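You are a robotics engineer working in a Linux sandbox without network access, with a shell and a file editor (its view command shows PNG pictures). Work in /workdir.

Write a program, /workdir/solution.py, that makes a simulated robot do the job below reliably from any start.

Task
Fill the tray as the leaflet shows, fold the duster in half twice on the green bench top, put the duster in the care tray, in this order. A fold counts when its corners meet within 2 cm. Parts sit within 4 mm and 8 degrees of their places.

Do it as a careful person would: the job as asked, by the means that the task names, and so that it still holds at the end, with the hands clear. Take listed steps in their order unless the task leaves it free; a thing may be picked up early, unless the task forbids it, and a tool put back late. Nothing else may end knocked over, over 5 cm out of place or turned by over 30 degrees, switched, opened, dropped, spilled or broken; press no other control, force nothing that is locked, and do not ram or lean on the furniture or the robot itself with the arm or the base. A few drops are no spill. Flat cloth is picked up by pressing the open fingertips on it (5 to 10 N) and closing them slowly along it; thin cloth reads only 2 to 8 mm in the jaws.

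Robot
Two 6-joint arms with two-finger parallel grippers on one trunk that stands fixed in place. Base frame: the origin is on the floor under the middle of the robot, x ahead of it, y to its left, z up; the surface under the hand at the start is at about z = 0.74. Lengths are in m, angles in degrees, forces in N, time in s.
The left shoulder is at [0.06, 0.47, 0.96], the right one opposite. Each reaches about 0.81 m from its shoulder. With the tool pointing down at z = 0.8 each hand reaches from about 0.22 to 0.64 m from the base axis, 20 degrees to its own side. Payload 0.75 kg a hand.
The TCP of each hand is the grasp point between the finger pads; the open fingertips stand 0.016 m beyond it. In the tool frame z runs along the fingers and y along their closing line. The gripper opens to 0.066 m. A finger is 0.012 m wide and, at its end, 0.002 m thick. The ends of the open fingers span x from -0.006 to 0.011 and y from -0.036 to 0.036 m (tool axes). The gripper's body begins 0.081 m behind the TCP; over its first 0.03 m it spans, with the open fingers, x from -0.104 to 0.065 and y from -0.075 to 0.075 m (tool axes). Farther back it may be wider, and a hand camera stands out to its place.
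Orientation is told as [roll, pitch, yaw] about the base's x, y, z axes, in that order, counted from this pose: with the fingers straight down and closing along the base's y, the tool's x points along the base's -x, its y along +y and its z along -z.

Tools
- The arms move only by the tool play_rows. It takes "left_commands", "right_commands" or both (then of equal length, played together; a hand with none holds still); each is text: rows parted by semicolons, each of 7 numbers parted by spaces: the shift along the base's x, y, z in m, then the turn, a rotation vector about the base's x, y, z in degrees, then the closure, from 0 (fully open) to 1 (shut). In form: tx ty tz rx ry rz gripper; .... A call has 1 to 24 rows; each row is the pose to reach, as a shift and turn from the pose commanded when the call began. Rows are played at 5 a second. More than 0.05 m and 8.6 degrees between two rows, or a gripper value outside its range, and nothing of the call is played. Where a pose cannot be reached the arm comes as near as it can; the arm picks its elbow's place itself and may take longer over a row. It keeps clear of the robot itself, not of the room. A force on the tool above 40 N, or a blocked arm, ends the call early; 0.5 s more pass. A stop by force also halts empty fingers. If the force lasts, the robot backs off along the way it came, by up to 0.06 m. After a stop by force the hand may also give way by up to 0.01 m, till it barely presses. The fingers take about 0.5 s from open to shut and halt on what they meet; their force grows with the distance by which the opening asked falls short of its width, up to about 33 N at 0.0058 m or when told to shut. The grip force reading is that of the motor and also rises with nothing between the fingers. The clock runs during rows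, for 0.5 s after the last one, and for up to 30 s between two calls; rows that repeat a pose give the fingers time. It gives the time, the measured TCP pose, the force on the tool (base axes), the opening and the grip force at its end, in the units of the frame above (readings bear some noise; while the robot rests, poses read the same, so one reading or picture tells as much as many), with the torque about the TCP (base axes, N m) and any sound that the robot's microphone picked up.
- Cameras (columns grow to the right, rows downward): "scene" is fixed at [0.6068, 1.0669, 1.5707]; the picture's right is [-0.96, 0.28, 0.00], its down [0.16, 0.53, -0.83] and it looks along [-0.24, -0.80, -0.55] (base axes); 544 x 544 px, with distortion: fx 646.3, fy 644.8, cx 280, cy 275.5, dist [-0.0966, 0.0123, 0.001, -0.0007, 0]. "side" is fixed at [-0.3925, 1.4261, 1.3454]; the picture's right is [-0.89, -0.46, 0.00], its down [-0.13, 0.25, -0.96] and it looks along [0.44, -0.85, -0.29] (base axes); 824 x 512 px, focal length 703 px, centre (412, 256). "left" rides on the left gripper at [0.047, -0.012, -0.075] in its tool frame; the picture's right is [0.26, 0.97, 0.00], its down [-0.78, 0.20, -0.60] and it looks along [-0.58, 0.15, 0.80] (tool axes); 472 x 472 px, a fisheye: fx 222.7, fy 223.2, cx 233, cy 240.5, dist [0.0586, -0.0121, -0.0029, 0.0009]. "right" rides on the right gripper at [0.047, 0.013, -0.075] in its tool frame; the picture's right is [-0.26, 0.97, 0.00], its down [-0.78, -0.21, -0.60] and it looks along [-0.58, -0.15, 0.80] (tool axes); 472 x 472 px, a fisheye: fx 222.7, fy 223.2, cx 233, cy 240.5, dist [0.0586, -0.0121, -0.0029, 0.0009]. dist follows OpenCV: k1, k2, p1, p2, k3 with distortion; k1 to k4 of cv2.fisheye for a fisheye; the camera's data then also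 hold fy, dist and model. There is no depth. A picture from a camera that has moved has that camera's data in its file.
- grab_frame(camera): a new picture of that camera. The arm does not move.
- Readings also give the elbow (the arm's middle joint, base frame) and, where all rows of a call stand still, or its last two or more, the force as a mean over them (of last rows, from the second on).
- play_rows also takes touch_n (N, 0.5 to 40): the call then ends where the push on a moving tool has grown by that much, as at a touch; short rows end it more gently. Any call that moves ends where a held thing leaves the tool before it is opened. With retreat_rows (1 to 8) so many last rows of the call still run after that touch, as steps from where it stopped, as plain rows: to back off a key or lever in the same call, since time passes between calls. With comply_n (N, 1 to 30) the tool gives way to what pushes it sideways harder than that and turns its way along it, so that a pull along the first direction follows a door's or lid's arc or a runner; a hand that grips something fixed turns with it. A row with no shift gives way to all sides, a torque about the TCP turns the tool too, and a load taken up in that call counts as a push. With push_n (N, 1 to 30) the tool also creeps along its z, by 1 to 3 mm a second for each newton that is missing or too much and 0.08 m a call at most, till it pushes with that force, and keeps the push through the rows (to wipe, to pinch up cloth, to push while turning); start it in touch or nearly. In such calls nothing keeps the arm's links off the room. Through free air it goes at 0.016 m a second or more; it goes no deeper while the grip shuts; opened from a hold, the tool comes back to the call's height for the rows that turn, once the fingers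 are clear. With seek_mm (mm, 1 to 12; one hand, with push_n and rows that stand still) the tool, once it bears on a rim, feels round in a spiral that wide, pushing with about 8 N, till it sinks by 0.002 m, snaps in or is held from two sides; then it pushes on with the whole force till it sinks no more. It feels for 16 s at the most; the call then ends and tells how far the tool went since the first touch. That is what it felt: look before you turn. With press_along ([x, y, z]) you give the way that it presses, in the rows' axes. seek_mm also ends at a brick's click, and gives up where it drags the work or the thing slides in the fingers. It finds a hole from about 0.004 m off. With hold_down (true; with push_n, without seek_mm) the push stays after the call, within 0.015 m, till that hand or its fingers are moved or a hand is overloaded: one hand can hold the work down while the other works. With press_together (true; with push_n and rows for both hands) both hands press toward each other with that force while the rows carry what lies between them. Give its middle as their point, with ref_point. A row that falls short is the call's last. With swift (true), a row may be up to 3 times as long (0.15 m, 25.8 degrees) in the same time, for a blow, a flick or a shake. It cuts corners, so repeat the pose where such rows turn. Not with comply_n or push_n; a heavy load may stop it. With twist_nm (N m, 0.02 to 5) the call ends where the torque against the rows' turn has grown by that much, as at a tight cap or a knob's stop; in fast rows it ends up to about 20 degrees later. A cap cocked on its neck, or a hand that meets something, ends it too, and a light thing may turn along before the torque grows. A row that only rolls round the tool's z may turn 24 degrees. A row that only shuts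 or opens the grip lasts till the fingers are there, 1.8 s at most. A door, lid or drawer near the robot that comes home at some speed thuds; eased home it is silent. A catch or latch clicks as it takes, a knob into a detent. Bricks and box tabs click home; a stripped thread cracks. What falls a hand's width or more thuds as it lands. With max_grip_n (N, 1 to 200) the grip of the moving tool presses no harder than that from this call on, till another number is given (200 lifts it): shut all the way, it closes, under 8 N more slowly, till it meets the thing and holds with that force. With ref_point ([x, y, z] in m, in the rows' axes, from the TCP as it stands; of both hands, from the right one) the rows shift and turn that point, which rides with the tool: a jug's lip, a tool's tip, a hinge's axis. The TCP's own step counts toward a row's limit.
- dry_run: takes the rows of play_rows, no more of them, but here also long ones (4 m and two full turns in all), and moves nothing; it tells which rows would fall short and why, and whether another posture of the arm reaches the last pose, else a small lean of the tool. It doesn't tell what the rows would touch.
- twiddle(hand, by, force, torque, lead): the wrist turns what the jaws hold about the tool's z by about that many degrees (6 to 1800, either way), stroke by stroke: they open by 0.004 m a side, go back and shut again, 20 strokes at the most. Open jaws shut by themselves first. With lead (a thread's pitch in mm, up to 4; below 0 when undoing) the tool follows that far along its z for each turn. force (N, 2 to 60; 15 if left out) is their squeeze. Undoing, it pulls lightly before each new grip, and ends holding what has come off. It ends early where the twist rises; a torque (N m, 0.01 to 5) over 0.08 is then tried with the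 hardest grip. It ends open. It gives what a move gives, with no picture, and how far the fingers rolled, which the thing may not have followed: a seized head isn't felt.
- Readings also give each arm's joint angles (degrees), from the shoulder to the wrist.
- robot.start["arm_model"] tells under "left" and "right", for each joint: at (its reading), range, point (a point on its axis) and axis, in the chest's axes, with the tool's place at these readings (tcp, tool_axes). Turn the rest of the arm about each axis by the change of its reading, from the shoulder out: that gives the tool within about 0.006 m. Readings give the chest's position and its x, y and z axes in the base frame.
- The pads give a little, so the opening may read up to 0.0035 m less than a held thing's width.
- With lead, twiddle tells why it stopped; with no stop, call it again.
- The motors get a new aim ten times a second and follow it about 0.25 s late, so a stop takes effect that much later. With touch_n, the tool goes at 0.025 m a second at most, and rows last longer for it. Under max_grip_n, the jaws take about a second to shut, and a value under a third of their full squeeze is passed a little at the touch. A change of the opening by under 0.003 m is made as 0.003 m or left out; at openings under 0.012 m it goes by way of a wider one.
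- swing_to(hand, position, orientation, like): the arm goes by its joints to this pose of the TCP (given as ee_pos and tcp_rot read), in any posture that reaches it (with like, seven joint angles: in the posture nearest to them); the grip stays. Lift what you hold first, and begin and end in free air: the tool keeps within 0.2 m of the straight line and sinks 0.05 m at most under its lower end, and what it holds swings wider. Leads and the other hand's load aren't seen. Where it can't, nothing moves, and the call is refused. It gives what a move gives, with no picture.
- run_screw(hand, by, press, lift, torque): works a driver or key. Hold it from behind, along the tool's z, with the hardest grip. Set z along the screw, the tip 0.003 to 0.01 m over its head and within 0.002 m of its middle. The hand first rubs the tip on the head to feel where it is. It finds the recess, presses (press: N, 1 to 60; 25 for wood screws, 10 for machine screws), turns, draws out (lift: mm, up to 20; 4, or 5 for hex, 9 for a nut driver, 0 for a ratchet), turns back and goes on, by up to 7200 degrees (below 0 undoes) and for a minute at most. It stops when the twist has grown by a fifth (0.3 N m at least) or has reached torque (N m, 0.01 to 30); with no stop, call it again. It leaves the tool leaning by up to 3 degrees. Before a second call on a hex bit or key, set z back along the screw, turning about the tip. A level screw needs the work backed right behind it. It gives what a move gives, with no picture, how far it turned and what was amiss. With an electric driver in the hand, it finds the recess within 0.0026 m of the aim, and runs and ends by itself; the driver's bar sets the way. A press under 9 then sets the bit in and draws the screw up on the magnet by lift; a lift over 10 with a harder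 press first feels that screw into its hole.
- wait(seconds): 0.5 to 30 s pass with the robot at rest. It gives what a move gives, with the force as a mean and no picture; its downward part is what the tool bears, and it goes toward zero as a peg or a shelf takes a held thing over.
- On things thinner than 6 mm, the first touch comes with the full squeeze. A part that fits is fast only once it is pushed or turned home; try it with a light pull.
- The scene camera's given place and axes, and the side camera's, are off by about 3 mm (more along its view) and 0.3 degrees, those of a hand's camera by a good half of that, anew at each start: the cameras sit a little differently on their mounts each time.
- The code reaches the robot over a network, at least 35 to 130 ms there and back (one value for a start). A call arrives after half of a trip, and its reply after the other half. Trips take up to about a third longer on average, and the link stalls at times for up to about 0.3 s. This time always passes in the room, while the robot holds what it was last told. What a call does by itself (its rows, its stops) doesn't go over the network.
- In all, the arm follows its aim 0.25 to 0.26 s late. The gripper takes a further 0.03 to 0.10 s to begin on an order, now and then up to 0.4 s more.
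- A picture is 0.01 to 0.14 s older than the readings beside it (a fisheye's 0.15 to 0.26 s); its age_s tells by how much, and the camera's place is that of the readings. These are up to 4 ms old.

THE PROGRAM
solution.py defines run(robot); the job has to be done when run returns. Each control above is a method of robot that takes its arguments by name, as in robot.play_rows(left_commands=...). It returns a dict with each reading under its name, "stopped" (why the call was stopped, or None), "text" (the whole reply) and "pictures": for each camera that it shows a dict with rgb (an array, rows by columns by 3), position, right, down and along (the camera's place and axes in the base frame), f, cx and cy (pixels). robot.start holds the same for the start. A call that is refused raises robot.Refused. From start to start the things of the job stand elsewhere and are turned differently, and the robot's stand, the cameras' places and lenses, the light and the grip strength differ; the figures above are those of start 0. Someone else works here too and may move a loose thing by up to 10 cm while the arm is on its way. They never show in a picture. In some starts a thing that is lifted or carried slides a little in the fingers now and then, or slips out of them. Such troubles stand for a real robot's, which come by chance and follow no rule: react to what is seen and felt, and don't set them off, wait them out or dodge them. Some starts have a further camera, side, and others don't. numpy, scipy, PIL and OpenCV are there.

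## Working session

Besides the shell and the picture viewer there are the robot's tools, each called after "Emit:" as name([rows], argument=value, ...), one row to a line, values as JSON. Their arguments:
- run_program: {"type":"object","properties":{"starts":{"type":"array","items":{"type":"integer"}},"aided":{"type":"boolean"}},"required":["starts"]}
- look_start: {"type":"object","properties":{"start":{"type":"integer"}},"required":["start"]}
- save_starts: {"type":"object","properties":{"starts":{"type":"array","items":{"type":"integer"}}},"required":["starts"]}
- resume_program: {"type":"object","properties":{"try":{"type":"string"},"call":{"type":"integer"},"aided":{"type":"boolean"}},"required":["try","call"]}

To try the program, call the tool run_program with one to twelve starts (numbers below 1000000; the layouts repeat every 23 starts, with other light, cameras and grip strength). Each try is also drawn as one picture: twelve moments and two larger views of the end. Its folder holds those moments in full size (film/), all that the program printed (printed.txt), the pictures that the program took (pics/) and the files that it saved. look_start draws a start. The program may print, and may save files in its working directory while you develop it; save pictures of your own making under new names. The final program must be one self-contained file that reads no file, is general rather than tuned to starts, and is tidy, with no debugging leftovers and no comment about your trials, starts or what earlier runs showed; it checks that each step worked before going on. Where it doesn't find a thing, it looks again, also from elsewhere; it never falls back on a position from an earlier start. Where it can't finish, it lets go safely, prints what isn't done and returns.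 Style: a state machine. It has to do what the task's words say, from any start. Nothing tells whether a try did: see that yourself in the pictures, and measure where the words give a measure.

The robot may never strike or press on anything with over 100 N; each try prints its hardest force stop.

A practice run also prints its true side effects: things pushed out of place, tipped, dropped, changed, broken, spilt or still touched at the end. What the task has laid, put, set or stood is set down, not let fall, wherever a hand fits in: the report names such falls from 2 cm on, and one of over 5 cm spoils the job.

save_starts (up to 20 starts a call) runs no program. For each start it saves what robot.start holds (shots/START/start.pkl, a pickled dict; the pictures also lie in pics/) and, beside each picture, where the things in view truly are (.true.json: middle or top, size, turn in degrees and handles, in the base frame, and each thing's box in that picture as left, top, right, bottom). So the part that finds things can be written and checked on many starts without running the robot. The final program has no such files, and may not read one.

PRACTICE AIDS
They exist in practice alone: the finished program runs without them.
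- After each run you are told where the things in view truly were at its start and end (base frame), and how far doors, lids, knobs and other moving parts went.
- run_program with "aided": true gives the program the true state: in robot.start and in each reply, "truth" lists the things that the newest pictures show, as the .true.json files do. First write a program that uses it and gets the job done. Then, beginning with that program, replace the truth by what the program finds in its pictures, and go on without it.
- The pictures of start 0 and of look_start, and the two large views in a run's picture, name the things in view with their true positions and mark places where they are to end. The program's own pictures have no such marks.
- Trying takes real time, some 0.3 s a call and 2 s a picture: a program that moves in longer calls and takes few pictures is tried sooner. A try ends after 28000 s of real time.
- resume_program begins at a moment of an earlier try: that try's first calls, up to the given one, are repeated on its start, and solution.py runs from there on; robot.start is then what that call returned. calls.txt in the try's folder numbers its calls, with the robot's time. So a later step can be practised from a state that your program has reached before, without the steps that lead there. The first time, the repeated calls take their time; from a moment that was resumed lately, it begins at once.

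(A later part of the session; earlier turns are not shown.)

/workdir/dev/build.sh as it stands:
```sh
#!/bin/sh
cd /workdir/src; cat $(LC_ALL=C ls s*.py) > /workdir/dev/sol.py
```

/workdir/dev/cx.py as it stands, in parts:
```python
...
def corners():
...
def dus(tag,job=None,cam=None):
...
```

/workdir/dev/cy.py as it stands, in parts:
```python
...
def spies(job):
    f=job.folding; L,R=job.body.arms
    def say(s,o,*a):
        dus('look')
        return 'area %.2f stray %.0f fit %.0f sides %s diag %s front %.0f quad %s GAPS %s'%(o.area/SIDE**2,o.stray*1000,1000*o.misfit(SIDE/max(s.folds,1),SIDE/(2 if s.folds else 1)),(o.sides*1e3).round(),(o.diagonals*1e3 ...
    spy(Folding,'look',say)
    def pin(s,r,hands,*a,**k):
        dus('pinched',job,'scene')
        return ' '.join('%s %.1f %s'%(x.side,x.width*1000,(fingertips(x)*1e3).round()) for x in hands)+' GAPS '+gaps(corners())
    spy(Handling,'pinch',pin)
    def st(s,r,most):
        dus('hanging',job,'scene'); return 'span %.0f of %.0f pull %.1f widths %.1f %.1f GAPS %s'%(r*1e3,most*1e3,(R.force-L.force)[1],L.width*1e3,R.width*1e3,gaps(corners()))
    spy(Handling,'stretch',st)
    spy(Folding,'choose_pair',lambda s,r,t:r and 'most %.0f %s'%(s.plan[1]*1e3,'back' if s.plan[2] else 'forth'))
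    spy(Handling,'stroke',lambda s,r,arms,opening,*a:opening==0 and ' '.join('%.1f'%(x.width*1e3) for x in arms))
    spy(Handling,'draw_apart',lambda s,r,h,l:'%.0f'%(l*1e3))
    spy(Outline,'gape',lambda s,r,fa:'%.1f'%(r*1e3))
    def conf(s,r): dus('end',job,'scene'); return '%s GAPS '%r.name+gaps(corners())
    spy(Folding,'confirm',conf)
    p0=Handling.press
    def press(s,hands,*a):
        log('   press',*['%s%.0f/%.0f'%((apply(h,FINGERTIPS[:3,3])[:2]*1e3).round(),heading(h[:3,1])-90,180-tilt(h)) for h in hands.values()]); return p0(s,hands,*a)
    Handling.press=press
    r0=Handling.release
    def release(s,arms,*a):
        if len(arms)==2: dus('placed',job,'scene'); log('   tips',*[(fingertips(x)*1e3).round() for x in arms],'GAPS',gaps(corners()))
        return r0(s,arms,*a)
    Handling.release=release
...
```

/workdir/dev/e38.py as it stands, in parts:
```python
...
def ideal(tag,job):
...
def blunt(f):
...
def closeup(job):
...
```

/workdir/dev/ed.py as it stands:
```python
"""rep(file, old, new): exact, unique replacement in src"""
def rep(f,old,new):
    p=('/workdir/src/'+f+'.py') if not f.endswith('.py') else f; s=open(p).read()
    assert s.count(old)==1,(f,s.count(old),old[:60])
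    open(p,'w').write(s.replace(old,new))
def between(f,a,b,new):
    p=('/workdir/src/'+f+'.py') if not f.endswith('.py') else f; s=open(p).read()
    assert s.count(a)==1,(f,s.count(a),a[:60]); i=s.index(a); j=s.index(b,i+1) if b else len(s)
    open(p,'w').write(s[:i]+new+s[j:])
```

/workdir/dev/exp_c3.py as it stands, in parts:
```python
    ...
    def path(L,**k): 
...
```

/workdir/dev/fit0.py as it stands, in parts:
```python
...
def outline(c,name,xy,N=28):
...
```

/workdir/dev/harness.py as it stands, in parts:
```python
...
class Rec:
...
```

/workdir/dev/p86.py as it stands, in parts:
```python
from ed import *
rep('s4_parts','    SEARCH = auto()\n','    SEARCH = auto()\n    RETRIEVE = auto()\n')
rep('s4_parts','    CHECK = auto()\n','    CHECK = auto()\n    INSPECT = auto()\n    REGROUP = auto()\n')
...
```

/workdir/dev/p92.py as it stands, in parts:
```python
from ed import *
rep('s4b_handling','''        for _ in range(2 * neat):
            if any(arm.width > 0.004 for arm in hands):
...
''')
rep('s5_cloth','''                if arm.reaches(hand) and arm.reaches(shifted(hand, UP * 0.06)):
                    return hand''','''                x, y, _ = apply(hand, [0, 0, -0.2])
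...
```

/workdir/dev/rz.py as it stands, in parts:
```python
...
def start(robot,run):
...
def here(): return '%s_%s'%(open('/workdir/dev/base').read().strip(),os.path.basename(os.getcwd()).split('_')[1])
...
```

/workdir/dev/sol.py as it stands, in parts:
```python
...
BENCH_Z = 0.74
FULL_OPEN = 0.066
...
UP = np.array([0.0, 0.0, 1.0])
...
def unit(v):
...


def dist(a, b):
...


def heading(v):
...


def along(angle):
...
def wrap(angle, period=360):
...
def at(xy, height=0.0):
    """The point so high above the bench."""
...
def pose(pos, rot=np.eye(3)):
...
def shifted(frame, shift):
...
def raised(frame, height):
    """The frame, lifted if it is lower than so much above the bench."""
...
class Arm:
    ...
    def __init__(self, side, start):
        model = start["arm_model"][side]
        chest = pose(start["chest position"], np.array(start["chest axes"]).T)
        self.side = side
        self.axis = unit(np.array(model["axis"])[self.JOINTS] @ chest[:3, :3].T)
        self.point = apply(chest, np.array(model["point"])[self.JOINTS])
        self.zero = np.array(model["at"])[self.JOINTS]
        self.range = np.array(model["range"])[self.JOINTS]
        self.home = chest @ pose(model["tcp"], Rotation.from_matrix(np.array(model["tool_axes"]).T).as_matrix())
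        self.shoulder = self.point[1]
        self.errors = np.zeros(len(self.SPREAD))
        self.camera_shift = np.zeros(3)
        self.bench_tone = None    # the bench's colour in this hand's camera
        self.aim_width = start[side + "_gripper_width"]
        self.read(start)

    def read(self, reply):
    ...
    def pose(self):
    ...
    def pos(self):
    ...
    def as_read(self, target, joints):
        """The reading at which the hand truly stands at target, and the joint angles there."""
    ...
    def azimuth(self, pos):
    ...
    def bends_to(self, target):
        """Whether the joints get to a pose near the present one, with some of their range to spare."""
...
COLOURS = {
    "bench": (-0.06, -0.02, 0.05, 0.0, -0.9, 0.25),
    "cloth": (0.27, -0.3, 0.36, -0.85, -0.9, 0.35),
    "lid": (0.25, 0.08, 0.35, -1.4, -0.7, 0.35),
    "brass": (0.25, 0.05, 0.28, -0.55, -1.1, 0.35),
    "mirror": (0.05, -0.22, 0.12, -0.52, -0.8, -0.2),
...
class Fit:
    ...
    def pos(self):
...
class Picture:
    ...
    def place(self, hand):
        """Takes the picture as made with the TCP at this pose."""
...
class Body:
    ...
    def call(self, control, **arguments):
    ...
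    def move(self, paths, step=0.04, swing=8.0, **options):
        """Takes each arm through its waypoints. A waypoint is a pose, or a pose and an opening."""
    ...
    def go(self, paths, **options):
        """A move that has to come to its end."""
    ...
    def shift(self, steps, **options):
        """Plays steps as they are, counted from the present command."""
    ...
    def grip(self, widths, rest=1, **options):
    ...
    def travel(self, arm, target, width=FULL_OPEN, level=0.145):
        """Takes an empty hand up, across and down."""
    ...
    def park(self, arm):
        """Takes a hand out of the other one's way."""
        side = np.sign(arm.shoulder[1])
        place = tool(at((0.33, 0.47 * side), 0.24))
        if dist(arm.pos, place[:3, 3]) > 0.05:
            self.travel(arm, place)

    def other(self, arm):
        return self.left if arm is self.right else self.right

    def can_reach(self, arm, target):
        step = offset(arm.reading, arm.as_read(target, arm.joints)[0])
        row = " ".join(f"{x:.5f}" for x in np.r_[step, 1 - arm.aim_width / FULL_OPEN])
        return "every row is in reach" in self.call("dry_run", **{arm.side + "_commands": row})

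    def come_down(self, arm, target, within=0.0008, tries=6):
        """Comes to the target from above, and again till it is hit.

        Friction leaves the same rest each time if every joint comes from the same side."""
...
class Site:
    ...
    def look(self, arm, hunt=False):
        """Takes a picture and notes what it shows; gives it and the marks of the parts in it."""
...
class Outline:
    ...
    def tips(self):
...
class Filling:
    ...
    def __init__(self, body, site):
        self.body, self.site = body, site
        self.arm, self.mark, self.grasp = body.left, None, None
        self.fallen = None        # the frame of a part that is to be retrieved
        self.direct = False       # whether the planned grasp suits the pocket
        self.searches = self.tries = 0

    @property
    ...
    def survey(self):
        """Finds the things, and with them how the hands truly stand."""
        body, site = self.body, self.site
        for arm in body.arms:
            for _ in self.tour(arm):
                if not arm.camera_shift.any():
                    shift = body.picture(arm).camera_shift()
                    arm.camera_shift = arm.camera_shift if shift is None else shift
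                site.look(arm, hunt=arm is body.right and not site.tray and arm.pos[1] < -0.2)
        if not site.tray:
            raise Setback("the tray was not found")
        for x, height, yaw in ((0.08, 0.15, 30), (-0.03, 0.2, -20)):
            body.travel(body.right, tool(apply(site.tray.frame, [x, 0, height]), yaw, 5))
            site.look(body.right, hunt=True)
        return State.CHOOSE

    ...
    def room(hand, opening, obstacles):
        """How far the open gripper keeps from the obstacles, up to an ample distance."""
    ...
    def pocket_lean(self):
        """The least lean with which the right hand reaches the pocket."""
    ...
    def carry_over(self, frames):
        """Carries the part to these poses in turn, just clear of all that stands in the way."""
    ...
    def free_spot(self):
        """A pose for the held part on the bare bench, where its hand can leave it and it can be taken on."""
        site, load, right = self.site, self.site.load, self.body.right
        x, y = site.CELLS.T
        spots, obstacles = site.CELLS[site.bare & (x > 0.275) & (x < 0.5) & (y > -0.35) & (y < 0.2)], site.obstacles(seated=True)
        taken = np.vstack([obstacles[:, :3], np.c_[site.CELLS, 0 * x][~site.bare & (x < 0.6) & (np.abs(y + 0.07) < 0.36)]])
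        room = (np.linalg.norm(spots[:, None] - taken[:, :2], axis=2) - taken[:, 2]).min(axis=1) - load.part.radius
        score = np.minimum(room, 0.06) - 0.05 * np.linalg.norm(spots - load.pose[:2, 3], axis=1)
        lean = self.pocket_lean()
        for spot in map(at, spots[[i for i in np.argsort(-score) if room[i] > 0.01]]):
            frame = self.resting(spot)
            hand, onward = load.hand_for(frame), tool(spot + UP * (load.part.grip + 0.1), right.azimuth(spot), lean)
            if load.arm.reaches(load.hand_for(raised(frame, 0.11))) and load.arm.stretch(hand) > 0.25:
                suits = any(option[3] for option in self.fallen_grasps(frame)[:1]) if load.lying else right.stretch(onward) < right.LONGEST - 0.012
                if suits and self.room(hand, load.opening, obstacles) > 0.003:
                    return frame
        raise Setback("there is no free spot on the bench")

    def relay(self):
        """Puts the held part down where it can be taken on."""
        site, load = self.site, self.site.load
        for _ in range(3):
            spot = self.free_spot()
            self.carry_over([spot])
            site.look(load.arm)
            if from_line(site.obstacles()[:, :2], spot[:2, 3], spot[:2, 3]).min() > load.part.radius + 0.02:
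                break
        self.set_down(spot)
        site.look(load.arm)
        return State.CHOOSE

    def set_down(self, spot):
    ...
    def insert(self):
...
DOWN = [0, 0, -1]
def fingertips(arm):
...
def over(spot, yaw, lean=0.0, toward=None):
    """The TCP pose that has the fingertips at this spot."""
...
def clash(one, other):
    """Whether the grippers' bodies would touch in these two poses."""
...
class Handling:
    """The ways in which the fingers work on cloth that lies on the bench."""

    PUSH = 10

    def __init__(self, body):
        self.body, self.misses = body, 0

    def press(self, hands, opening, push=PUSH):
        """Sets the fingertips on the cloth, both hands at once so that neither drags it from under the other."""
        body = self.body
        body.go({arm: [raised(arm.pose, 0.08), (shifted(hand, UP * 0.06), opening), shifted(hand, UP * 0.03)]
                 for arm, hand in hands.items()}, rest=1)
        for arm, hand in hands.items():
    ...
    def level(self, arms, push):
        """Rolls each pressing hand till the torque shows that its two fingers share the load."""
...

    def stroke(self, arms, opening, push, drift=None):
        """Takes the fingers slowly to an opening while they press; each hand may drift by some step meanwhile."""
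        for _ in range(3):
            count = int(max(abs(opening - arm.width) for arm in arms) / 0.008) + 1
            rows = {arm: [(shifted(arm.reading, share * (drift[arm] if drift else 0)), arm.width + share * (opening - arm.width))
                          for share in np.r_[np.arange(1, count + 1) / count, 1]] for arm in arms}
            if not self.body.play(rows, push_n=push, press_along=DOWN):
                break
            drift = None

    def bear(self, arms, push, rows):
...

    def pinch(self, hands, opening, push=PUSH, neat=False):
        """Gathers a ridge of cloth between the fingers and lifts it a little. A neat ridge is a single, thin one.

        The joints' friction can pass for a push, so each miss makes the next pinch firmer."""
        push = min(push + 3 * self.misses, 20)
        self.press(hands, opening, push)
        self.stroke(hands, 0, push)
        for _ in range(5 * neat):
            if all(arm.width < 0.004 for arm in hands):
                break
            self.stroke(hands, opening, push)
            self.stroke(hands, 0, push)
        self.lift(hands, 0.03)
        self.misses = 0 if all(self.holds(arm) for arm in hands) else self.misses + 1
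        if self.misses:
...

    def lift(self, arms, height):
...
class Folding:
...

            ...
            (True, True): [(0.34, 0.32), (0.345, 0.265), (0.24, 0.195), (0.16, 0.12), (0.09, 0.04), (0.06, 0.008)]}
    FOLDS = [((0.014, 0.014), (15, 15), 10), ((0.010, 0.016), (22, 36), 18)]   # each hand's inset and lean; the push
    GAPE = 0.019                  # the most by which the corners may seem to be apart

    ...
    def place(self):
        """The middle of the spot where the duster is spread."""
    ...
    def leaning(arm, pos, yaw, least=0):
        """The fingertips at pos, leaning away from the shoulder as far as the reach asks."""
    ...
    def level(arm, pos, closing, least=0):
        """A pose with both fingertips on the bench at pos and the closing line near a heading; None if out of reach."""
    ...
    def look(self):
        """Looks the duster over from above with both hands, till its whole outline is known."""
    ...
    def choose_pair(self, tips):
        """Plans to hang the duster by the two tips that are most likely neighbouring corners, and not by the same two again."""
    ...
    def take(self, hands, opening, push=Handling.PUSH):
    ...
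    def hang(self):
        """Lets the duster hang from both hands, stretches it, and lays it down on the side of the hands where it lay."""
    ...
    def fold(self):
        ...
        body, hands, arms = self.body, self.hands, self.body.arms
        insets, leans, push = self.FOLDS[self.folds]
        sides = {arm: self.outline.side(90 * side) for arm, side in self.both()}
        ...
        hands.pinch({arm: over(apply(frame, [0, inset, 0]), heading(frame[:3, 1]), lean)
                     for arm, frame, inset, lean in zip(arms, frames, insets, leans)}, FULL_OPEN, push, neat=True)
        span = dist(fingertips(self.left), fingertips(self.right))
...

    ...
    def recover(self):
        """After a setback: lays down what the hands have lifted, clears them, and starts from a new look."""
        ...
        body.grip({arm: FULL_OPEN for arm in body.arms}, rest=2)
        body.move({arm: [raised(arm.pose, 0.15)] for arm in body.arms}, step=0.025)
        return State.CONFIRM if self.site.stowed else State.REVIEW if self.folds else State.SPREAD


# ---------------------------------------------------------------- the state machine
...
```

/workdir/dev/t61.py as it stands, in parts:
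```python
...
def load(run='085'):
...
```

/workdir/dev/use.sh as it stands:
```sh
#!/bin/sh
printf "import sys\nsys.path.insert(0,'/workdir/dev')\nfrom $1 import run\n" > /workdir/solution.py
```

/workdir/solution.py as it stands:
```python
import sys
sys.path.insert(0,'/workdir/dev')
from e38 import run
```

```bash
cd /workdir/dev; sed -n 80,92p ../src/s1b_shapes.py; grep -n "^STICK\|^CORK\|^BOTTLE\|^TIN" -A2 ../src/s1b_shapes.py | cut -c1-200; cat > p93.py <<'E'
from ed import *
rep('s4b_handling','''    def stroke(self, arms, opening, push, drift=None):
        """Takes the fingers slowly to an opening while they press; each hand may drift by some step meanwhile."""
        for _ in range(3):
            count = int(max(abs(opening - arm.width) for arm in arms) / 0.008) + 1
''','''    def stroke(self, arms, opening, push, drift=None, pace=PACE):
        """Takes the fingers slowly to an opening while they press; each hand may drift by some step meanwhile."""
        for _ in range(3):
            count = min(22, int(max(abs(opening - arm.width) for arm in arms) / pace) + 1)
''')
rep('s4b_handling','''    PUSH = 10
''','''    PUSH = 10
    PACE = 0.008                  # by how much the opening changes from row to row
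''')
rep('s4b_handling','push=PUSH, neat=False):','push=PUSH, pace=PACE, neat=False):')
rep('s4b_handling','''        self.stroke(hands, 0, push)
        for _ in range(5 * neat):''','''        self.stroke(hands, 0, push, pace=pace)
        for _ in range(3 * neat):''')
rep('s4b_handling','''            self.stroke(hands, 0, push)
        self.lift''','''            self.stroke(hands, 0, push, pace=0.003)
        self.lift''')
rep('s5_cloth','''FOLDS = [((0.014, 0.014), (15, 15), 10), ((0.010, 0.016), (22, 36), 18)]   # each hand's inset and lean; the push''',
'''FOLDS = [((0.014, 0.014), (15, 15), 0.008), ((0.022, 0.016), (24, 37), 0.003)]   # each hand's inset and lean; the fingers' pace''')
rep('s5_cloth','insets, leans, push = self.FOLDS','insets, leans, pace = self.FOLDS')
rep('s5_cloth','FULL_OPEN, push, neat=True)','FULL_OPEN, pace=pace, neat=True)')
rep('s1_core','''        self.aim_width = start[side + "_gripper_width"]
''','''        self.aim_width = start[side + "_gripper_width"]
        self.posture = list(start[side + "_joint angles"])
''')
rep('s2_body','''        if dist(arm.pos, place[:3, 3]) > 0.05:
            self.travel(arm, place)
''','''        if dist(arm.pos, place[:3, 3]) > 0.05:
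            self.travel(arm, place)

    def unwind(self, arm):
        """Lifts an empty hand, and brings an arm whose wrist has turned over or is at its end back into its usual posture."""
        self.move({arm: [raised(arm.pose, 0.17), (raised(arm.pose, 0.17), FULL_OPEN)]}, step=0.025, rest=1)
        if arm.joints[4] < 5 or abs(arm.joints[3]) > 110 or not arm.bends_to(raised(arm.pose, 0.17)):
            for _ in range(4):
                if arm.pos[2] < BENCH_Z + 0.15:
                    self.shift({arm: [UP * 0.02, UP * 0.04]})
            spot = [float(x) for x in arm.pos * [1, 1, 0] + UP * (BENCH_Z + 0.25)]
            spot[:2] = [float(x) for x in (arm.shoulder + 0.4 * along(arm.azimuth(spot)))[:2]]
            self.call("swing_to", hand=arm.side, position=spot, orientation=[0, 0, arm.azimuth(spot)], like=arm.posture)
''')
rep('s4_parts','''        for arm in body.arms:
            body.move({arm: [raised(arm.pose, 0.17), (raised(arm.pose, 0.17), FULL_OPEN)]}, step=0.025, rest=1)
        site.look(self.arm)''','''        for arm in body.arms:
            body.unwind(arm)
        site.look(self.arm)''')
rep('s5_cloth','''        body.move({arm: [raised(arm.pose, 0.15)] for arm in body.arms}, step=0.025)
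        return''','''        body.move({arm: [raised(arm.pose, 0.15)] for arm in body.arms}, step=0.025)
        for arm in body.arms:
            body.unwind(arm)
        return''')
rep('s4_parts','''                if suits and self.room(hand, load.opening, obstacles) > 0.003:
                    return frame
''','''                if suits and self.room(hand, load.opening, obstacles) > 0.003:
                    if all(abs(load.arm.as_read(raised(hand, h), load.arm.joints)[1][4]) > 12 for h in (0, 0.1)):
                        return frame
                    straight = frame if straight is None else straight
        if straight is not None:
            return straight
''')
rep('s4_parts','''        lean = self.pocket_lean()
        for spot in''','''        lean, straight = self.pocket_lean(), None
        for spot in''')
rep('s4_parts','''"""A pose for the held part on the bare bench, where its hand can leave it and it can be taken on."""''',
'''"""A pose for the held part on the bare bench, where its hand can leave it and it can be taken on.

        A spot that needs a straight wrist is the last choice, since the arm is clumsy there."""''')
rep('s4_parts','''np.c_[site.CELLS, 0 * x][~site.bare & (x < 0.6) & (np.abs(y + 0.07) < 0.36)]])''','''np.c_[site.CELLS, 0 * x][~site.bare & (x < 0.6) & (np.abs(y + 0.07) < 0.36)], *self.spurned])''')
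rep('s4_parts','''        self.searches = self.tries = 0
''','''        self.spurned = []         # spots (x, y, radius) where the held part could not be put down
        self.searches = self.tries = 0
''')
rep('s4_parts','''            spot = self.free_spot()
            self.carry_over([spot])
            site.look(load.arm)''','''            spot = self.free_spot()
            self.spurned = self.spurned[-3:] + [[*spot[:2, 3], 0.01]]
            self.carry_over([spot])
            site.look(load.arm)''')
rep('s4_parts','''        self.set_down(spot)
        site.look(load.arm)''','''        self.set_down(spot)
        self.spurned = []
        site.look(load.arm)''')
E
python p93.py; sh build.sh 2>/dev/null || (cd ..; sh dev/build.sh); python - <<E
import sys; sys.path.insert(0,'/workdir/dev')
from sol import *
for sp in (0.106,0.1,0.096):
  for l in ((22,36),(24,37),(26,38)):
    print(sp,l,clash(over(at((0.4,sp/2)),-90,l[0]),over(at((0.4,-sp/2)),90,l[1])))
E
```

```text
        self.grip = grip          # the TCP's height over the foot when the part is held

    def lit(self):
        """The part as it looks when it lies on its side, facing the light."""
        names, other = list(COLOURS), copy(self)
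        other.key_colour, *other.colours = [COLOUR.get("lit " + names[colour], colour) for colour in [self.key_colour] + self.colours]
        return other

    def hull(self):
        return np.concatenate([circle(16) * r + UP * z for z, r in zip(self.z, self.r)])

    def edges(self, eye):
        radial = circle(40)
119:TIN = Round("wax tin", [(0, 26.2, "mirror"), (30.4, 26.4, "brass"), (31, 25.8, "brass"), (31, 23.1, "lid")], ("lid", 0.031), 0.029)
120:BOTTLE = Round("oil bottle", [(0, 16.7, "glass"), (17.8, 17.1, "label"), (49, 17, "amber"), (56.1, 16.4, "amber"),
121-                              (70.8, 10.2, "cap"), (84, 10.1, "cap")], ("amber", 0.060), 0.046)
122:CORK = Round("cork block", [(0, 22.1, "paper"), (4.7, 22.1, "flank"), (30.5, 22, "bevel"), (34, 19, "cork")], ("cork", 0.030), 0.030, 0.6)
123:STICK = Round("filler stick", [(0, 8, "blue"), (37.7, 7.8, "wax"), (46, 7.4, "wax"), (52, 3.6, "wax")], ("blue", 0.020), 0.040)
124-PARTS = (TIN, BOTTLE, CORK, STICK)
125-
0.106 (22, 36) False
0.106 (24, 37) False
0.106 (26, 38) False
0.1 (22, 36) False
0.1 (24, 37) False
0.1 (26, 38) False
0.096 (22, 36) True
0.096 (24, 37) False
0.096 (26, 38) False
```

```bash
cd /workdir/dev; python - <<'E'
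from ed import *
rep('s1b_shapes','''        names, other = list(COLOURS), copy(self)
''','''        names, other = list(COLOURS), copy(self)
        other.least *= 0.85
''')
between('s2_body','''        if arm.joints[4] < 5 or''','''    def other(''','''        if arm.joints[4] < 5 or abs(arm.joints[3]) > 110 or not arm.bends_to(raised(arm.pose, 0.17)):
            for _ in range(3):
                self.shift({arm: [raised(arm.pose, 0.17)[:3, 3] - arm.pos]})
            outward = arm.azimuth(arm.pos)
            spot = at(arm.shoulder + 0.4 * along(outward), 0.25)
            self.call("swing_to", hand=arm.side, position=spot.tolist(), orientation=[0, 0, outward], like=arm.posture)

''')
E
cd ..; sh dev/build.sh; cat > dev/e39.py <<'E'
from e38 import *
import e38
def free(job):
    c=corners(); return dist(c[0],c[1])>0.278 and dist(c[1],c[2])>0.278
def relook(job,tag):
    f=job.folding
    for _ in range(3):
        try: f.look(); break
        except Setback as e:
            log('setback',e,[a.joints.round() for a in job.body.arms]); f.recover(); log('unwound',[a.joints.round() for a in job.body.arms])
    ideal(tag,job)
def wipe(job,aside=0.0,push=8,opening=0.016,back=0.06,turned=0):
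    f=job.folding; b=job.body; h=f.hands; c,p=blunt(f); m=f.outline.middle; out=unit(c-m); tip=m+out*((p-m)@out); out=along(heading(out)+turned); side=np.cross(UP,out)
    arm=b.left if c[1]>m[1] else b.right; other=b.other(arm); s=tip-back*out+aside*side; pin=s-0.12*out
    yaw=arm.azimuth(s)+np.clip(wrap(heading(out)-arm.azimuth(s),180),-45,45)
    for lean in (10,25,40):
        hands={arm:f.leaning(arm,s,yaw,lean),other:f.leaning(other,pin,other.azimuth(pin),lean)}
        if not clash(*hands.values()): break
    b.go({a:[raised(a.pose,0.1),(shifted(x,UP*0.06),opening),shifted(x,UP*0.015)] for a,x in hands.items()},rest=1)
    b.shift({a:[(x[:3,3]-a.pos)*q for q in (0.5,1)] for a,x in hands.items()}); h.bear(hands,push,6); log('tips',fingertips(arm)*1e3,'aim',s*1e3,arm.joints.round())
    steps=np.outer(np.r_[np.linspace(0,1,16)[1:],1],out*(back+0.04))
    b.shift({arm:steps,other:0*steps},push_n=push,press_along=DOWN); log('tips',fingertips(arm)*1e3,'end',tip*1e3,arm.force,other.force)
    h.lift(hands,0.06); relook(job,'wiped %s'%[aside,push,opening,turned])
def spreadf(job,push=12,back=0.03):
    f=job.folding; b=job.body; h=f.hands; c,p=blunt(f); m=f.outline.middle; out=unit(c-m); tip=m+out*((p-m)@out)
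    arm=b.left if c[1]>m[1] else b.right; b.park(b.other(arm)); hand=f.level(arm,tip-back*out,heading(out))
    h.press({arm:hand},0.02,push); log('closing',heading(arm.pose[:3,1]),heading(out)); h.stroke([arm],FULL_OPEN,push,{arm:0.022*out},0.004); h.lift([arm],0.06); relook(job,'opened')
def flip(job):
    f=job.folding; tips=[t for t in f.outline.tips() if t.pos[0]>f.front-0.005]; f.held=[]; c=corners()
    for pair in ((0,3),(2,3)):
        if f.choose_pair([min(tips,key=lambda t:dist(t.pos,c[i])) for i in pair]): f.plan=f.plan[0],f.plan[1],not f.plan[2]; f.hang(); break
    relook(job,'flipped')
def run(robot):
    job=start(robot,here()); f=job.folding; relook(job,'first')
    for step in [lambda:wipe(job,0,18),lambda:flip(job),lambda:closeup(job),lambda:wipe(job,0,8),lambda:closeup(job),lambda:wipe(job,0,18,0.004),lambda:spreadf(job),lambda:wipe(job,0.005,14,turned=35),lambda:wipe(job,-0.005,14,turned=-35),lambda:closeup(job)]:
        try: step()
        except (Setback,TypeError) as e: log('failed',e); f.recover(); relook(job,'after')
        if free(job): log('FREE'); break
E
sh dev/use.sh e39
```

```text
(no output)
```

Emit:
resume_program(try="085_start36", call=142, aided=true)

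```text
start 36: the program ran to its end; ended at 413 s after 106 calls; force stops 0; side effects: none; picture: runs/087_start36/film.png
truly, at the start (base frame, m): wax tin middle [0.318, 0.249, 0.755], turned -8.0 degrees; oil bottle middle [0.447, 0.267, 0.782], turned -110.0 degrees; cork sanding block middle [0.393, 0.355, 0.757], turned -79.0 degrees; filler stick middle [0.312, 0.167, 0.766], turned -40.0 degrees; filler stick middle [0.337, 0.315, 0.766], turned 32.0 degrees; duster middle [0.56, 0.233, 0.756], its own corners [[0.552, 0.359, 0.742], [0.55, 0.266, 0.741], [0.66, 0.135, 0.741], [0.498, 0.244, 0.741]], 27% lying open; green bench top top [0.608, -0.05, 0.74], turned -90.0 degrees; care tray top [0.391, -0.375, 0.744], turned -90.0 degrees; care tray middle [0.428, -0.375, 0.755], turned -90.0 degrees
truly, at the end (base frame, m): duster middle [0.495, 0.122, 0.743], its own corners [[0.388, 0.267, 0.742], [0.62, 0.197, 0.743], [0.591, -0.049, 0.741], [0.326, 0.028, 0.741]], 85% lying open; green bench top top [0.608, -0.05, 0.74], turned -90.0 degrees; care tray top [0.391, -0.375, 0.744], turned -90.0 degrees; care tray middle [0.428, -0.375, 0.755], turned -90.0 degrees; leaflet middle [0.776, -0.134, 0.873], turned -87.0 degrees
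```

```bash
cd /workdir; grep -v "TRUE\|-> \|press" runs/087_start36/log.txt | cut -c1-220; cd dev; cat v.py | head -20; python v.py 087_start36
```

```text
3 254    look area 0.88 stray 24 fit 25 sides [266. 291. 237. 251.] diag [348. 389.] front 230 quad [ 228. -121.  494. -172.  518.  122.  256.  143.] GAPS 
4 254   C first 1 off [-21.   3.   1.] sides [245, 239, 248, 260]
5 259 failed right hand out of reach, approached as far as the arm can: row 13 (row 13: the arm can't take that pose from this posture; short by 0.006 m and 0.0 degrees)
12 268    look area 0.88 stray 23 fit 24 sides [267. 290. 237. 251.] diag [349. 388.] front 230 quad [ 228. -122.  493. -172.  519.  121.  257.  144.] GAPS 
13 268   C after 1 off [-21.   3.   1.] sides [245, 239, 248, 260]
16 270    look area 0.88 stray 23 fit 24 sides [267. 290. 237. 251.] diag [348. 389.] front 230 quad [ 228. -122.  492. -172.  520.  121.  257.  144.] GAPS 
17 270   C flipped 1 off [-21.   3.   1.] sides [245, 239, 248, 260]
20 276 closeup
22 279 closeup
25 286 tips [455.3635  56.3798 752.5637] aim [450.4269  60.1747 740.    ] [ 45.  41. 101.   1.  -3.  45.]
26 290 tips [511.4723 101.8638 752.0566] end [495.4115  99.8783 740.    ] [-5.1 -1.6 10.4] [0.3 1.3 7.2]
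28 292 setback left hand out of reach, approached as far as the arm can: row 1 (row 1: joint 6 at its end (1 is at the shoulder); short by 0.011 m and 1.0 degrees) [array([  32.,   34.,   97., -138.,  -13.,  175.]), arra
36 303 unwound [array([36., 10., 93., -0., 79.,  0.]), array([ 55.,  20., 102.,   3.,  20.,   1.])]
39 305    look area 0.93 stray 25 fit 23 sides [281. 286. 245. 251.] diag [377. 373.] front 230 quad [ 257.  -95.  539. -117.  579.  181.  296.  172.] GAPS 
40 305   C wiped [0, 8, 0.016, 0] 1 off [-42.   1.   3.] sides [246, 242, 245, 284]
43 312 closeup
45 315 closeup
48 322 tips [517.7259 106.47   749.2449] aim [506.5295 113.8256 740.    ] [37. 43. 98. -2. -3. 49.]
49 326 tips [566.8153 132.4161 748.7589] end [550.6524 154.4848 740.    ] [-10.   -3.4  20.7] [ 0.8  1.8 16.4]
51 328 setback left hand out of reach, approached as far as the arm can: row 1 (row 1: joint 6 at its end (1 is at the shoulder); short by 0.01 m and 1.0 degrees) [array([  25.,   40.,   92., -137.,  -13.,  175.]), array
59 340 unwound [array([28., 10., 92.,  0., 79.,  0.]), array([53., 33., 80.,  4., 30.,  0.])]
62 343    look area 0.91 stray 20 fit 20 sides [284. 286. 240. 251.] diag [374. 374.] front 230 quad [ 272.  -45.  547. -104.  618.  183.  348.  213.] GAPS 
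63 343   C wiped [0, 18, 0.004, 0] 1 off [-50.   3.   2.] sides [247, 238, 241, 287]
68 357    come_down [ 0.1885 -0.5266  1.6906  0.1235 -0.1642 -0.0983]
70 360 closing 35.796554666297354 35.87849493245047
75 368    look area 0.94 stray 23 fit 23 sides [285. 294. 244. 251.] diag [380. 377.] front 230 quad [297. -23. 575. -89. 655. 204. 374. 232.] GAPS 
76 368   C opened 1 off [-46.  12.   2.] sides [248, 239, 251, 287]
79 374 tips [610.9273 121.1813 754.6088] aim [601.3689 128.7693 740.    ] [ 32.  51.  78.   6.   8. -51.]
80 378 tips [621.0642 152.3586 754.0523] end [626.4078 183.5237 740.    ] [ -4.  -11.   15.7] [ 1.4  4.4 13.1]
84 382    look area 0.92 stray 23 fit 19 sides [274. 293. 247. 250.] diag [373. 378.] front 230 quad [329.  14. 594. -51. 682. 234. 402. 275.] GAPS 
85 382   C wiped [0.005, 14, 0.016, 35] 1 off [-33.   7.   1.] sides [247, 242, 248, 276]
86 386 failed right hand out of reach, approached as far as the arm can: row 11 (row 11: joint 4, 6 at its end (1 is at the shoulder); short by 0.033 m and 7.0 degrees)
100 403    look area 0.92 stray 23 fit 20 sides [274. 293. 247. 250.] diag [374. 377.] front 230 quad [329.  14. 594. -50. 681. 234. 403. 275.] GAPS 
101 403   C after 1 off [-33.   7.   1.] sides [247, 242, 248, 276]
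104 410 closeup
106 413 closeup
"""v.py run: the close-up pictures"""
import sys,cv2,numpy as np
from harness import calls
from base import mont,wr
run=sys.argv[1]; st,L=calls(run); ims=[]
for l in open('/workdir/runs/%s/log.txt'%run):
    if 'closeup' in l:
        n=int(l.split()[0]); im=list(L[n-1][2]['pictures'].values())[0]['rgb'][60:360,86:386]; im=cv2.resize(im,(500,500),interpolation=cv2.INTER_CUBIC)
        cv2.putText(im,str(n),(3,14),0,0.5,(255,0,255),2); ims.append(im)
wr(mont(ims,min(len(ims),3)))
```

View /workdir/dev/a.png

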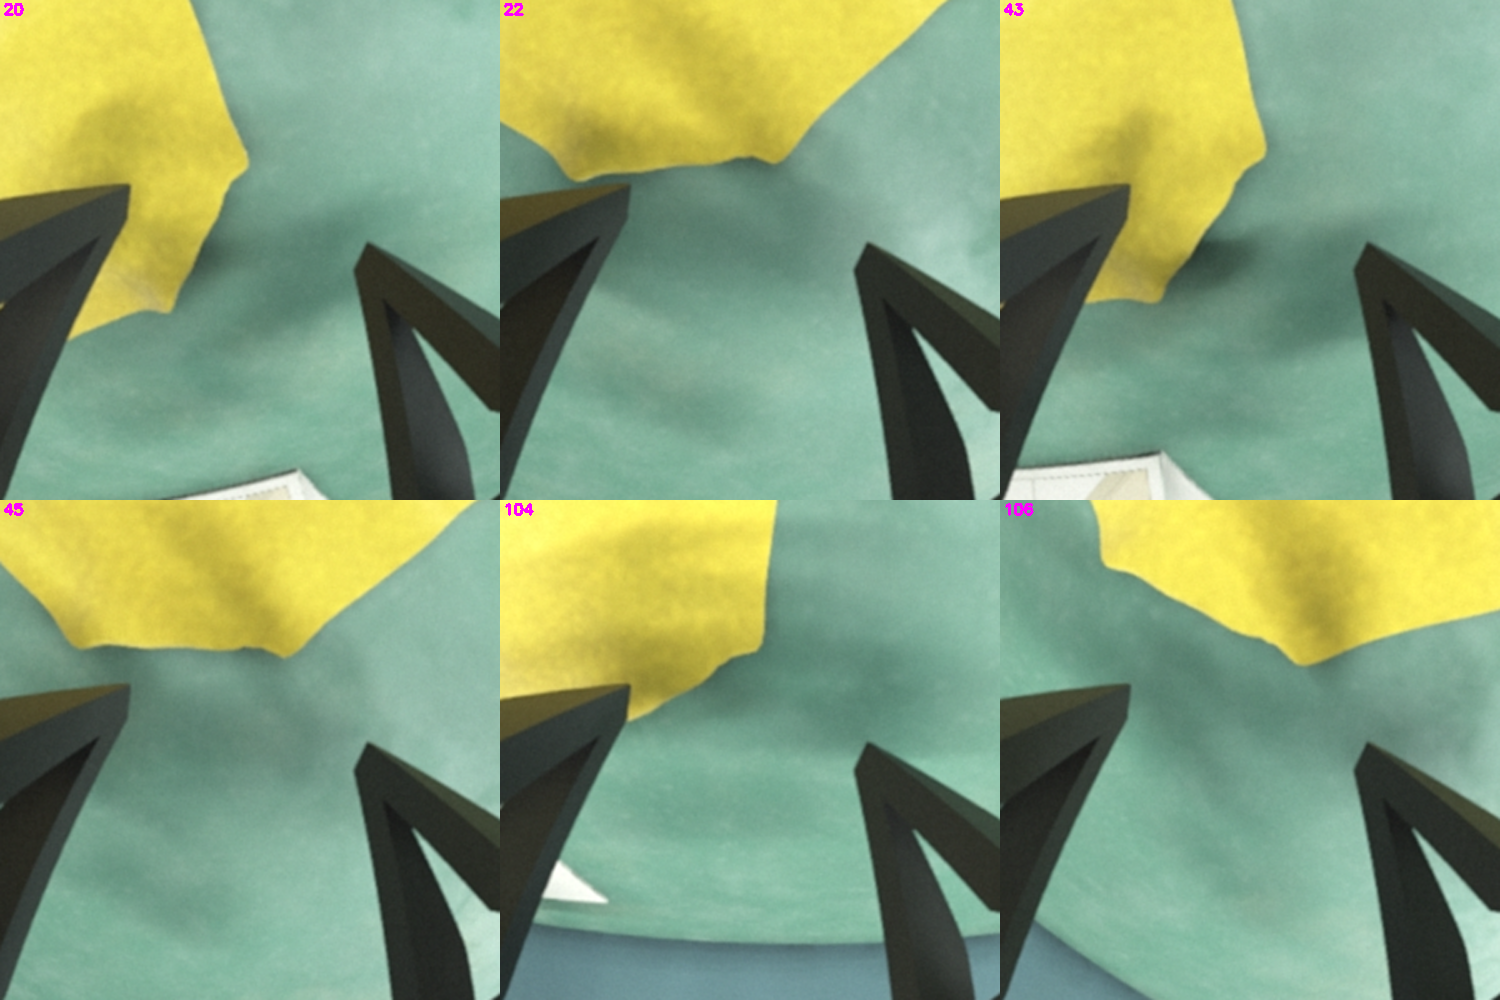

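```bash
cd /workdir; cat > dev/e40.py <<'E'
from e39 import *
def wipe(job,aside=0.0,push=6,opening=0.016,back=0.06,turned=0):
    f=job.folding; b=job.body; h=f.hands; c,p=blunt(f); m=f.outline.middle; out=unit(c-m); tip=m+out*((p-m)@out); out=along(heading(out)+turned); side=np.cross(UP,out)
    arm=b.left if c[1]>m[1] else b.right; other=b.other(arm); s=tip-back*out+aside*side; pin=s-0.13*out
    yaw=arm.azimuth(s)+np.clip(wrap(heading(out)-arm.azimuth(s),180),-45,45)
    for lean in (10,25,40):
        hands={arm:f.leaning(arm,s,yaw,lean),other:f.leaning(other,pin,other.azimuth(pin),lean)}
        if not clash(*hands.values()): break
    b.move({a:[raised(a.pose,0.1),(shifted(x,UP*0.06),opening if a is arm else 0.016),shifted(x,UP*0.015)] for a,x in hands.items()},rest=1)
    b.shift({a:[(x[:3,3]-a.pos)*q for q in (0.5,1)] for a,x in hands.items()})
    b.shift({other:[np.zeros(3)]*8},push_n=24,press_along=DOWN,hold_down=True)
    h.bear([arm],push,5); log('tips',fingertips(arm)*1e3,'aim',s*1e3,arm.joints.round())
    b.shift({arm:np.outer(np.r_[np.linspace(0,1,16)[1:],1],out*(back+0.05))},push_n=push,press_along=DOWN); log('tips',fingertips(arm)*1e3,'end',tip*1e3,arm.force,other.force)
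    h.lift(hands,0.06); relook(job,'wiped %s'%[aside,push,opening,turned])
def flip(job):
    f=job.folding; tips=[t for t in f.outline.tips() if t.pos[0]>f.front-0.005]; f.held=[]
    for _ in range(5):
        if f.choose_pair(tips): f.plan=f.plan[0],f.plan[1],not f.plan[2]; log('flip'); f.hang(); break
    relook(job,'flipped')
def run(robot):
    job=start(robot,here()); f=job.folding; relook(job,'first')
    for step in [lambda:flip(job),lambda:closeup(job),lambda:wipe(job,0,6),lambda:closeup(job),lambda:wipe(job,0,12,0.004),lambda:wipe(job,0.005,10,turned=35),lambda:wipe(job,-0.005,10,turned=-35),lambda:closeup(job)]:
        try: step()
        except (Setback,TypeError) as e: log('failed',e); f.recover(); relook(job,'after')
        if free(job): log('FREE'); break
E
sh dev/use.sh e40
```

```text
(no output)
```

Emit:
resume_program(try="085_start36", call=142, aided=true)

```text
start 36: the program ran to its end; ended at 402 s after 94 calls; force stops 0; side effects: none; picture: runs/088_start36/film.png
truly, at the start (base frame, m): wax tin middle [0.318, 0.249, 0.755], turned -8.0 degrees; oil bottle middle [0.447, 0.267, 0.782], turned -110.0 degrees; cork sanding block middle [0.393, 0.355, 0.757], turned -79.0 degrees; filler stick middle [0.312, 0.167, 0.766], turned -40.0 degrees; filler stick middle [0.337, 0.315, 0.766], turned 32.0 degrees; duster middle [0.56, 0.233, 0.756], its own corners [[0.552, 0.359, 0.742], [0.55, 0.266, 0.741], [0.66, 0.135, 0.741], [0.498, 0.244, 0.741]], 27% lying open; green bench top top [0.608, -0.05, 0.74], turned -90.0 degrees; care tray top [0.391, -0.375, 0.744], turned -90.0 degrees; care tray middle [0.428, -0.375, 0.755], turned -90.0 degrees
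truly, at the end (base frame, m): duster middle [0.565, 0.112, 0.743], its own corners [[0.489, 0.256, 0.742], [0.702, 0.174, 0.742], [0.644, -0.062, 0.741], [0.379, 0.038, 0.741]], 84% lying open; green bench top top [0.608, -0.05, 0.74], turned -90.0 degrees; care tray top [0.391, -0.375, 0.744], turned -90.0 degrees; care tray middle [0.428, -0.375, 0.755], turned -90.0 degrees; leaflet middle [0.776, -0.134, 0.873], turned -87.0 degrees
```

```bash
cd /workdir; grep -v "TRUE\|-> \|press" runs/088_start36/log.txt | cut -c1-200; cd dev; python v.py 088_start36
```

```text
3 254    look area 0.88 stray 24 fit 25 sides [266. 291. 237. 251.] diag [348. 389.] front 230 quad [ 228. -121.  494. -172.  518.  122.  256.  143.] GAPS 
4 254   C first 1 off [-21.   3.   1.] sides [245, 239, 248, 260]
4 254    choose_pair most 268 forth
4 254 flip
7 261    come_down [-0.0056 -0.0892  0.3003  0.0761  0.1579  0.2224]
8 264    come_down [ 0.3151 -0.1757 -2.3968 -0.248  -0.4185  0.2615]
12 271 failed spies.<locals>.<lambda>() got an unexpected keyword argument 'pace'
20 282    look area 0.89 stray 24 fit 25 sides [271. 286. 238. 252.] diag [352. 387.] front 230 quad [ 232. -127.  502. -174.  522.  119.  260.  142.] GAPS 
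21 282   C after 1 off [-17.   9.   0.] sides [245, 239, 254, 257]
24 288 closeup
26 291 closeup
30 300 tips [461.8114  55.9937 752.831 ] aim [456.9375  59.6574 740.    ] [45. 41. 99.  8. -2. 39.]
31 304 tips [526.5376 114.7951 752.1913] end [501.1334 100.2372 740.    ] [-5.1 -2.8  7.1] [-0.7 -1.6 24.2]
33 306 setback right hand out of reach, approached as far as the arm can: row 1 (row 1: the arm can't take that pose from this posture; short by 0.018 m and 0.0 degrees) [array([  30.,   35.,   95., -
41 317 unwound [array([34., 10., 93., -0., 79.,  0.]), array([ 54.,  18., 104.,   3.,  20.,   2.])]
44 320    look area 0.89 stray 19 fit 19 sides [272. 270. 249. 251.] diag [370. 366.] front 230 quad [ 245. -117.  517. -140.  554.  147.  279.  150.] GAPS 
45 320   C wiped [0, 6, 0.016, 0] 1 off [-25.  -6.   0.] sides [249, 237, 241, 261]
48 326 closeup
50 329 closeup
54 337 tips [493.9053  84.7268 749.4525] aim [488.3791  88.0459 740.    ] [40. 42. 98. -1. -2. 47.]
55 341 tips [552.6517 122.5008 749.332 ] end [533.1541 127.9859 740.    ] [-7.7 -4.8 12.1] [3.4 2.7 7.5]
57 343 setback left hand out of reach, approached as far as the arm can: row 1 (row 1: joint 6 at its end (1 is at the shoulder); short by 0.021 m and 0.0 degrees) [array([  27.,   39.,   92., -140., 
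65 355 unwound [array([30., 10., 92., -0., 79.,  0.]), array([53., 25., 92.,  4., 24.,  0.])]
68 357    look area 0.91 stray 23 fit 32 sides [271. 271. 260. 248.] diag [382. 359.] front 230 quad [308. -54. 583. -76. 641. 216. 356. 209.] GAPS 
69 357   C wiped [0, 12, 0.004, 0] 1 off [-20.   4.   1.] sides [243, 238, 245, 259]
73 366 tips [600.6588 130.0889 754.5347] aim [592.8918 134.9072 740.    ] [ 31.  49.  82.   7.   7. -51.]
74 370 tips [611.1191 187.0467 753.5941] end [612.7041 191.7621 740.    ] [-1.2 -9.6 11.3] [-0.2  2.2 21.1]
78 374    look area 0.89 stray 23 fit 25 sides [266. 268. 261. 248.] diag [372. 366.] front 230 quad [335. -36. 597. -58. 657. 225. 372. 231.] GAPS 
79 374   C wiped [0.005, 10, 0.016, 35] 1 off [-20.   0.  -1.] sides [245, 242, 243, 262]
83 382 tips [571.7796 189.0599 746.8967] aim [569.2425 192.5794 740.    ] [29. 54. 63. -0. 53. 34.]
84 386 tips [685.51   187.9673 750.5768] end [628.7513 201.7281 740.    ] [-4.1  0.8 10.9] [-1.2 -0.1  0.6]
88 391    look area 0.90 stray 17 fit 30 sides [278. 284. 239. 249.] diag [384. 356.] front 230 quad [373.  28. 637. -70. 754. 210. 503. 268.] GAPS 
89 391   C wiped [-0.005, 10, 0.016, -35] 1 off [-52.  18.   0.] sides [244, 228, 243, 283]
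92 398 closeup
94 401 closeup
```

View /workdir/dev/a.png

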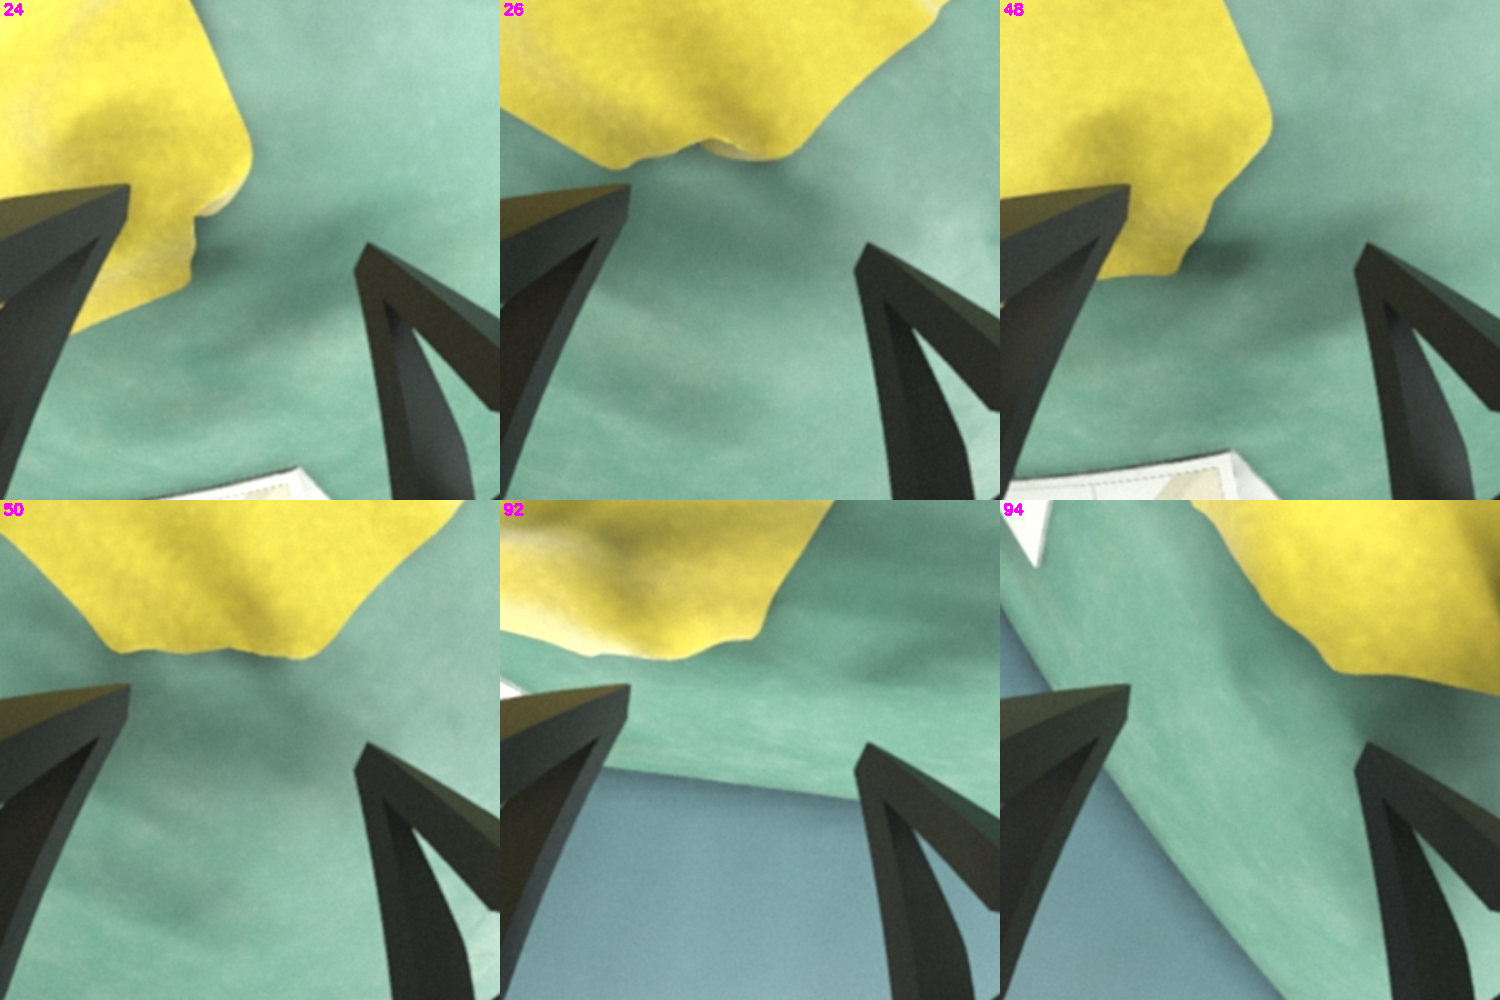

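```bash
cd /workdir; sed -i "s/lambda s,r,arms,opening,\*a:opening==0/lambda s,r,arms,opening,*a,**k:opening==0/" dev/cy.py; cat > dev/e41.py <<'E'
from e40 import *
def tug(job,opening=0.03,push=5):
    f=job.folding; b=job.body; h=f.hands; c,p=blunt(f); m=f.outline.middle; out=unit(c-m); t=at(corners()[1])+0.008*out
    arm=b.left if c[1]>m[1] else b.right; other=b.other(arm); pin=t-0.14*out
    for lean in (0,12,25,40):
        hands={arm:f.level(arm,t,heading(out),lean),other:f.leaning(other,pin,other.azimuth(pin),lean)}
        if not clash(*hands.values()): break
    b.park(other); f.take({arm:hands[arm]},opening,push); dus('tug',job,'scene')
    b.shift({arm:[UP*-0.01]}); b.move({other:[raised(other.pose,0.1),(shifted(hands[other],UP*0.06),0.016),shifted(hands[other],UP*0.0)]},rest=1)
    b.shift({other:[np.zeros(3)]*8},push_n=24,press_along=DOWN,hold_down=True)
    b.shift({arm:np.outer(np.linspace(0,1,10)[1:],out*0.09)},touch_n=14); dus('tugged',job,'scene'); log(arm.force,arm.width)
    b.grip({arm:0.04},rest=2); h.lift(hands,0.06); relook(job,'tugged')
def run(robot):
    job=start(robot,here()); f=job.folding; relook(job,'first')
    for step in [lambda:flip(job),lambda:closeup(job),lambda:wipe(job,0,6),lambda:closeup(job),lambda:tug(job),lambda:closeup(job)]:
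        try: step()
        except (Setback,TypeError) as e: log('failed',e); f.recover(); relook(job,'after')
        if free(job): log('FREE'); break
E
sh dev/use.sh e41
```

```text
(no output)
```

Emit:
resume_program(try="085_start36", call=142, aided=true)

```text
start 36: the program ran to its end; ended at 376 s after 83 calls; force stops 0; side effects: none; picture: runs/089_start36/film.png
truly, at the start (base frame, m): wax tin middle [0.318, 0.249, 0.755], turned -8.0 degrees; oil bottle middle [0.447, 0.267, 0.782], turned -110.0 degrees; cork sanding block middle [0.393, 0.355, 0.757], turned -79.0 degrees; filler stick middle [0.312, 0.167, 0.766], turned -40.0 degrees; filler stick middle [0.337, 0.315, 0.766], turned 32.0 degrees; duster middle [0.56, 0.233, 0.756], its own corners [[0.552, 0.359, 0.742], [0.55, 0.266, 0.741], [0.66, 0.135, 0.741], [0.498, 0.244, 0.741]], 27% lying open; green bench top top [0.608, -0.05, 0.74], turned -90.0 degrees; care tray top [0.391, -0.375, 0.744], turned -90.0 degrees; care tray middle [0.428, -0.375, 0.755], turned -90.0 degrees
truly, at the end (base frame, m): cork sanding block middle [0.442, 0.744, 0.757], turned -59.0 degrees; filler stick middle [0.399, 0.742, 0.766], turned 11.0 degrees; filler stick middle [0.35, 0.742, 0.766], turned 62.0 degrees; duster middle [0.37, 0.035, 0.743], its own corners [[0.475, 0.178, 0.741], [0.27, 0.12, 0.748], [0.338, -0.116, 0.743], [0.535, -0.063, 0.741]], 76% lying open; green bench top top [0.608, -0.05, 0.74], turned -90.0 degrees; care tray top [0.391, -0.375, 0.744], turned -90.0 degrees; care tray middle [0.428, -0.375, 0.755], turned -90.0 degrees
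```

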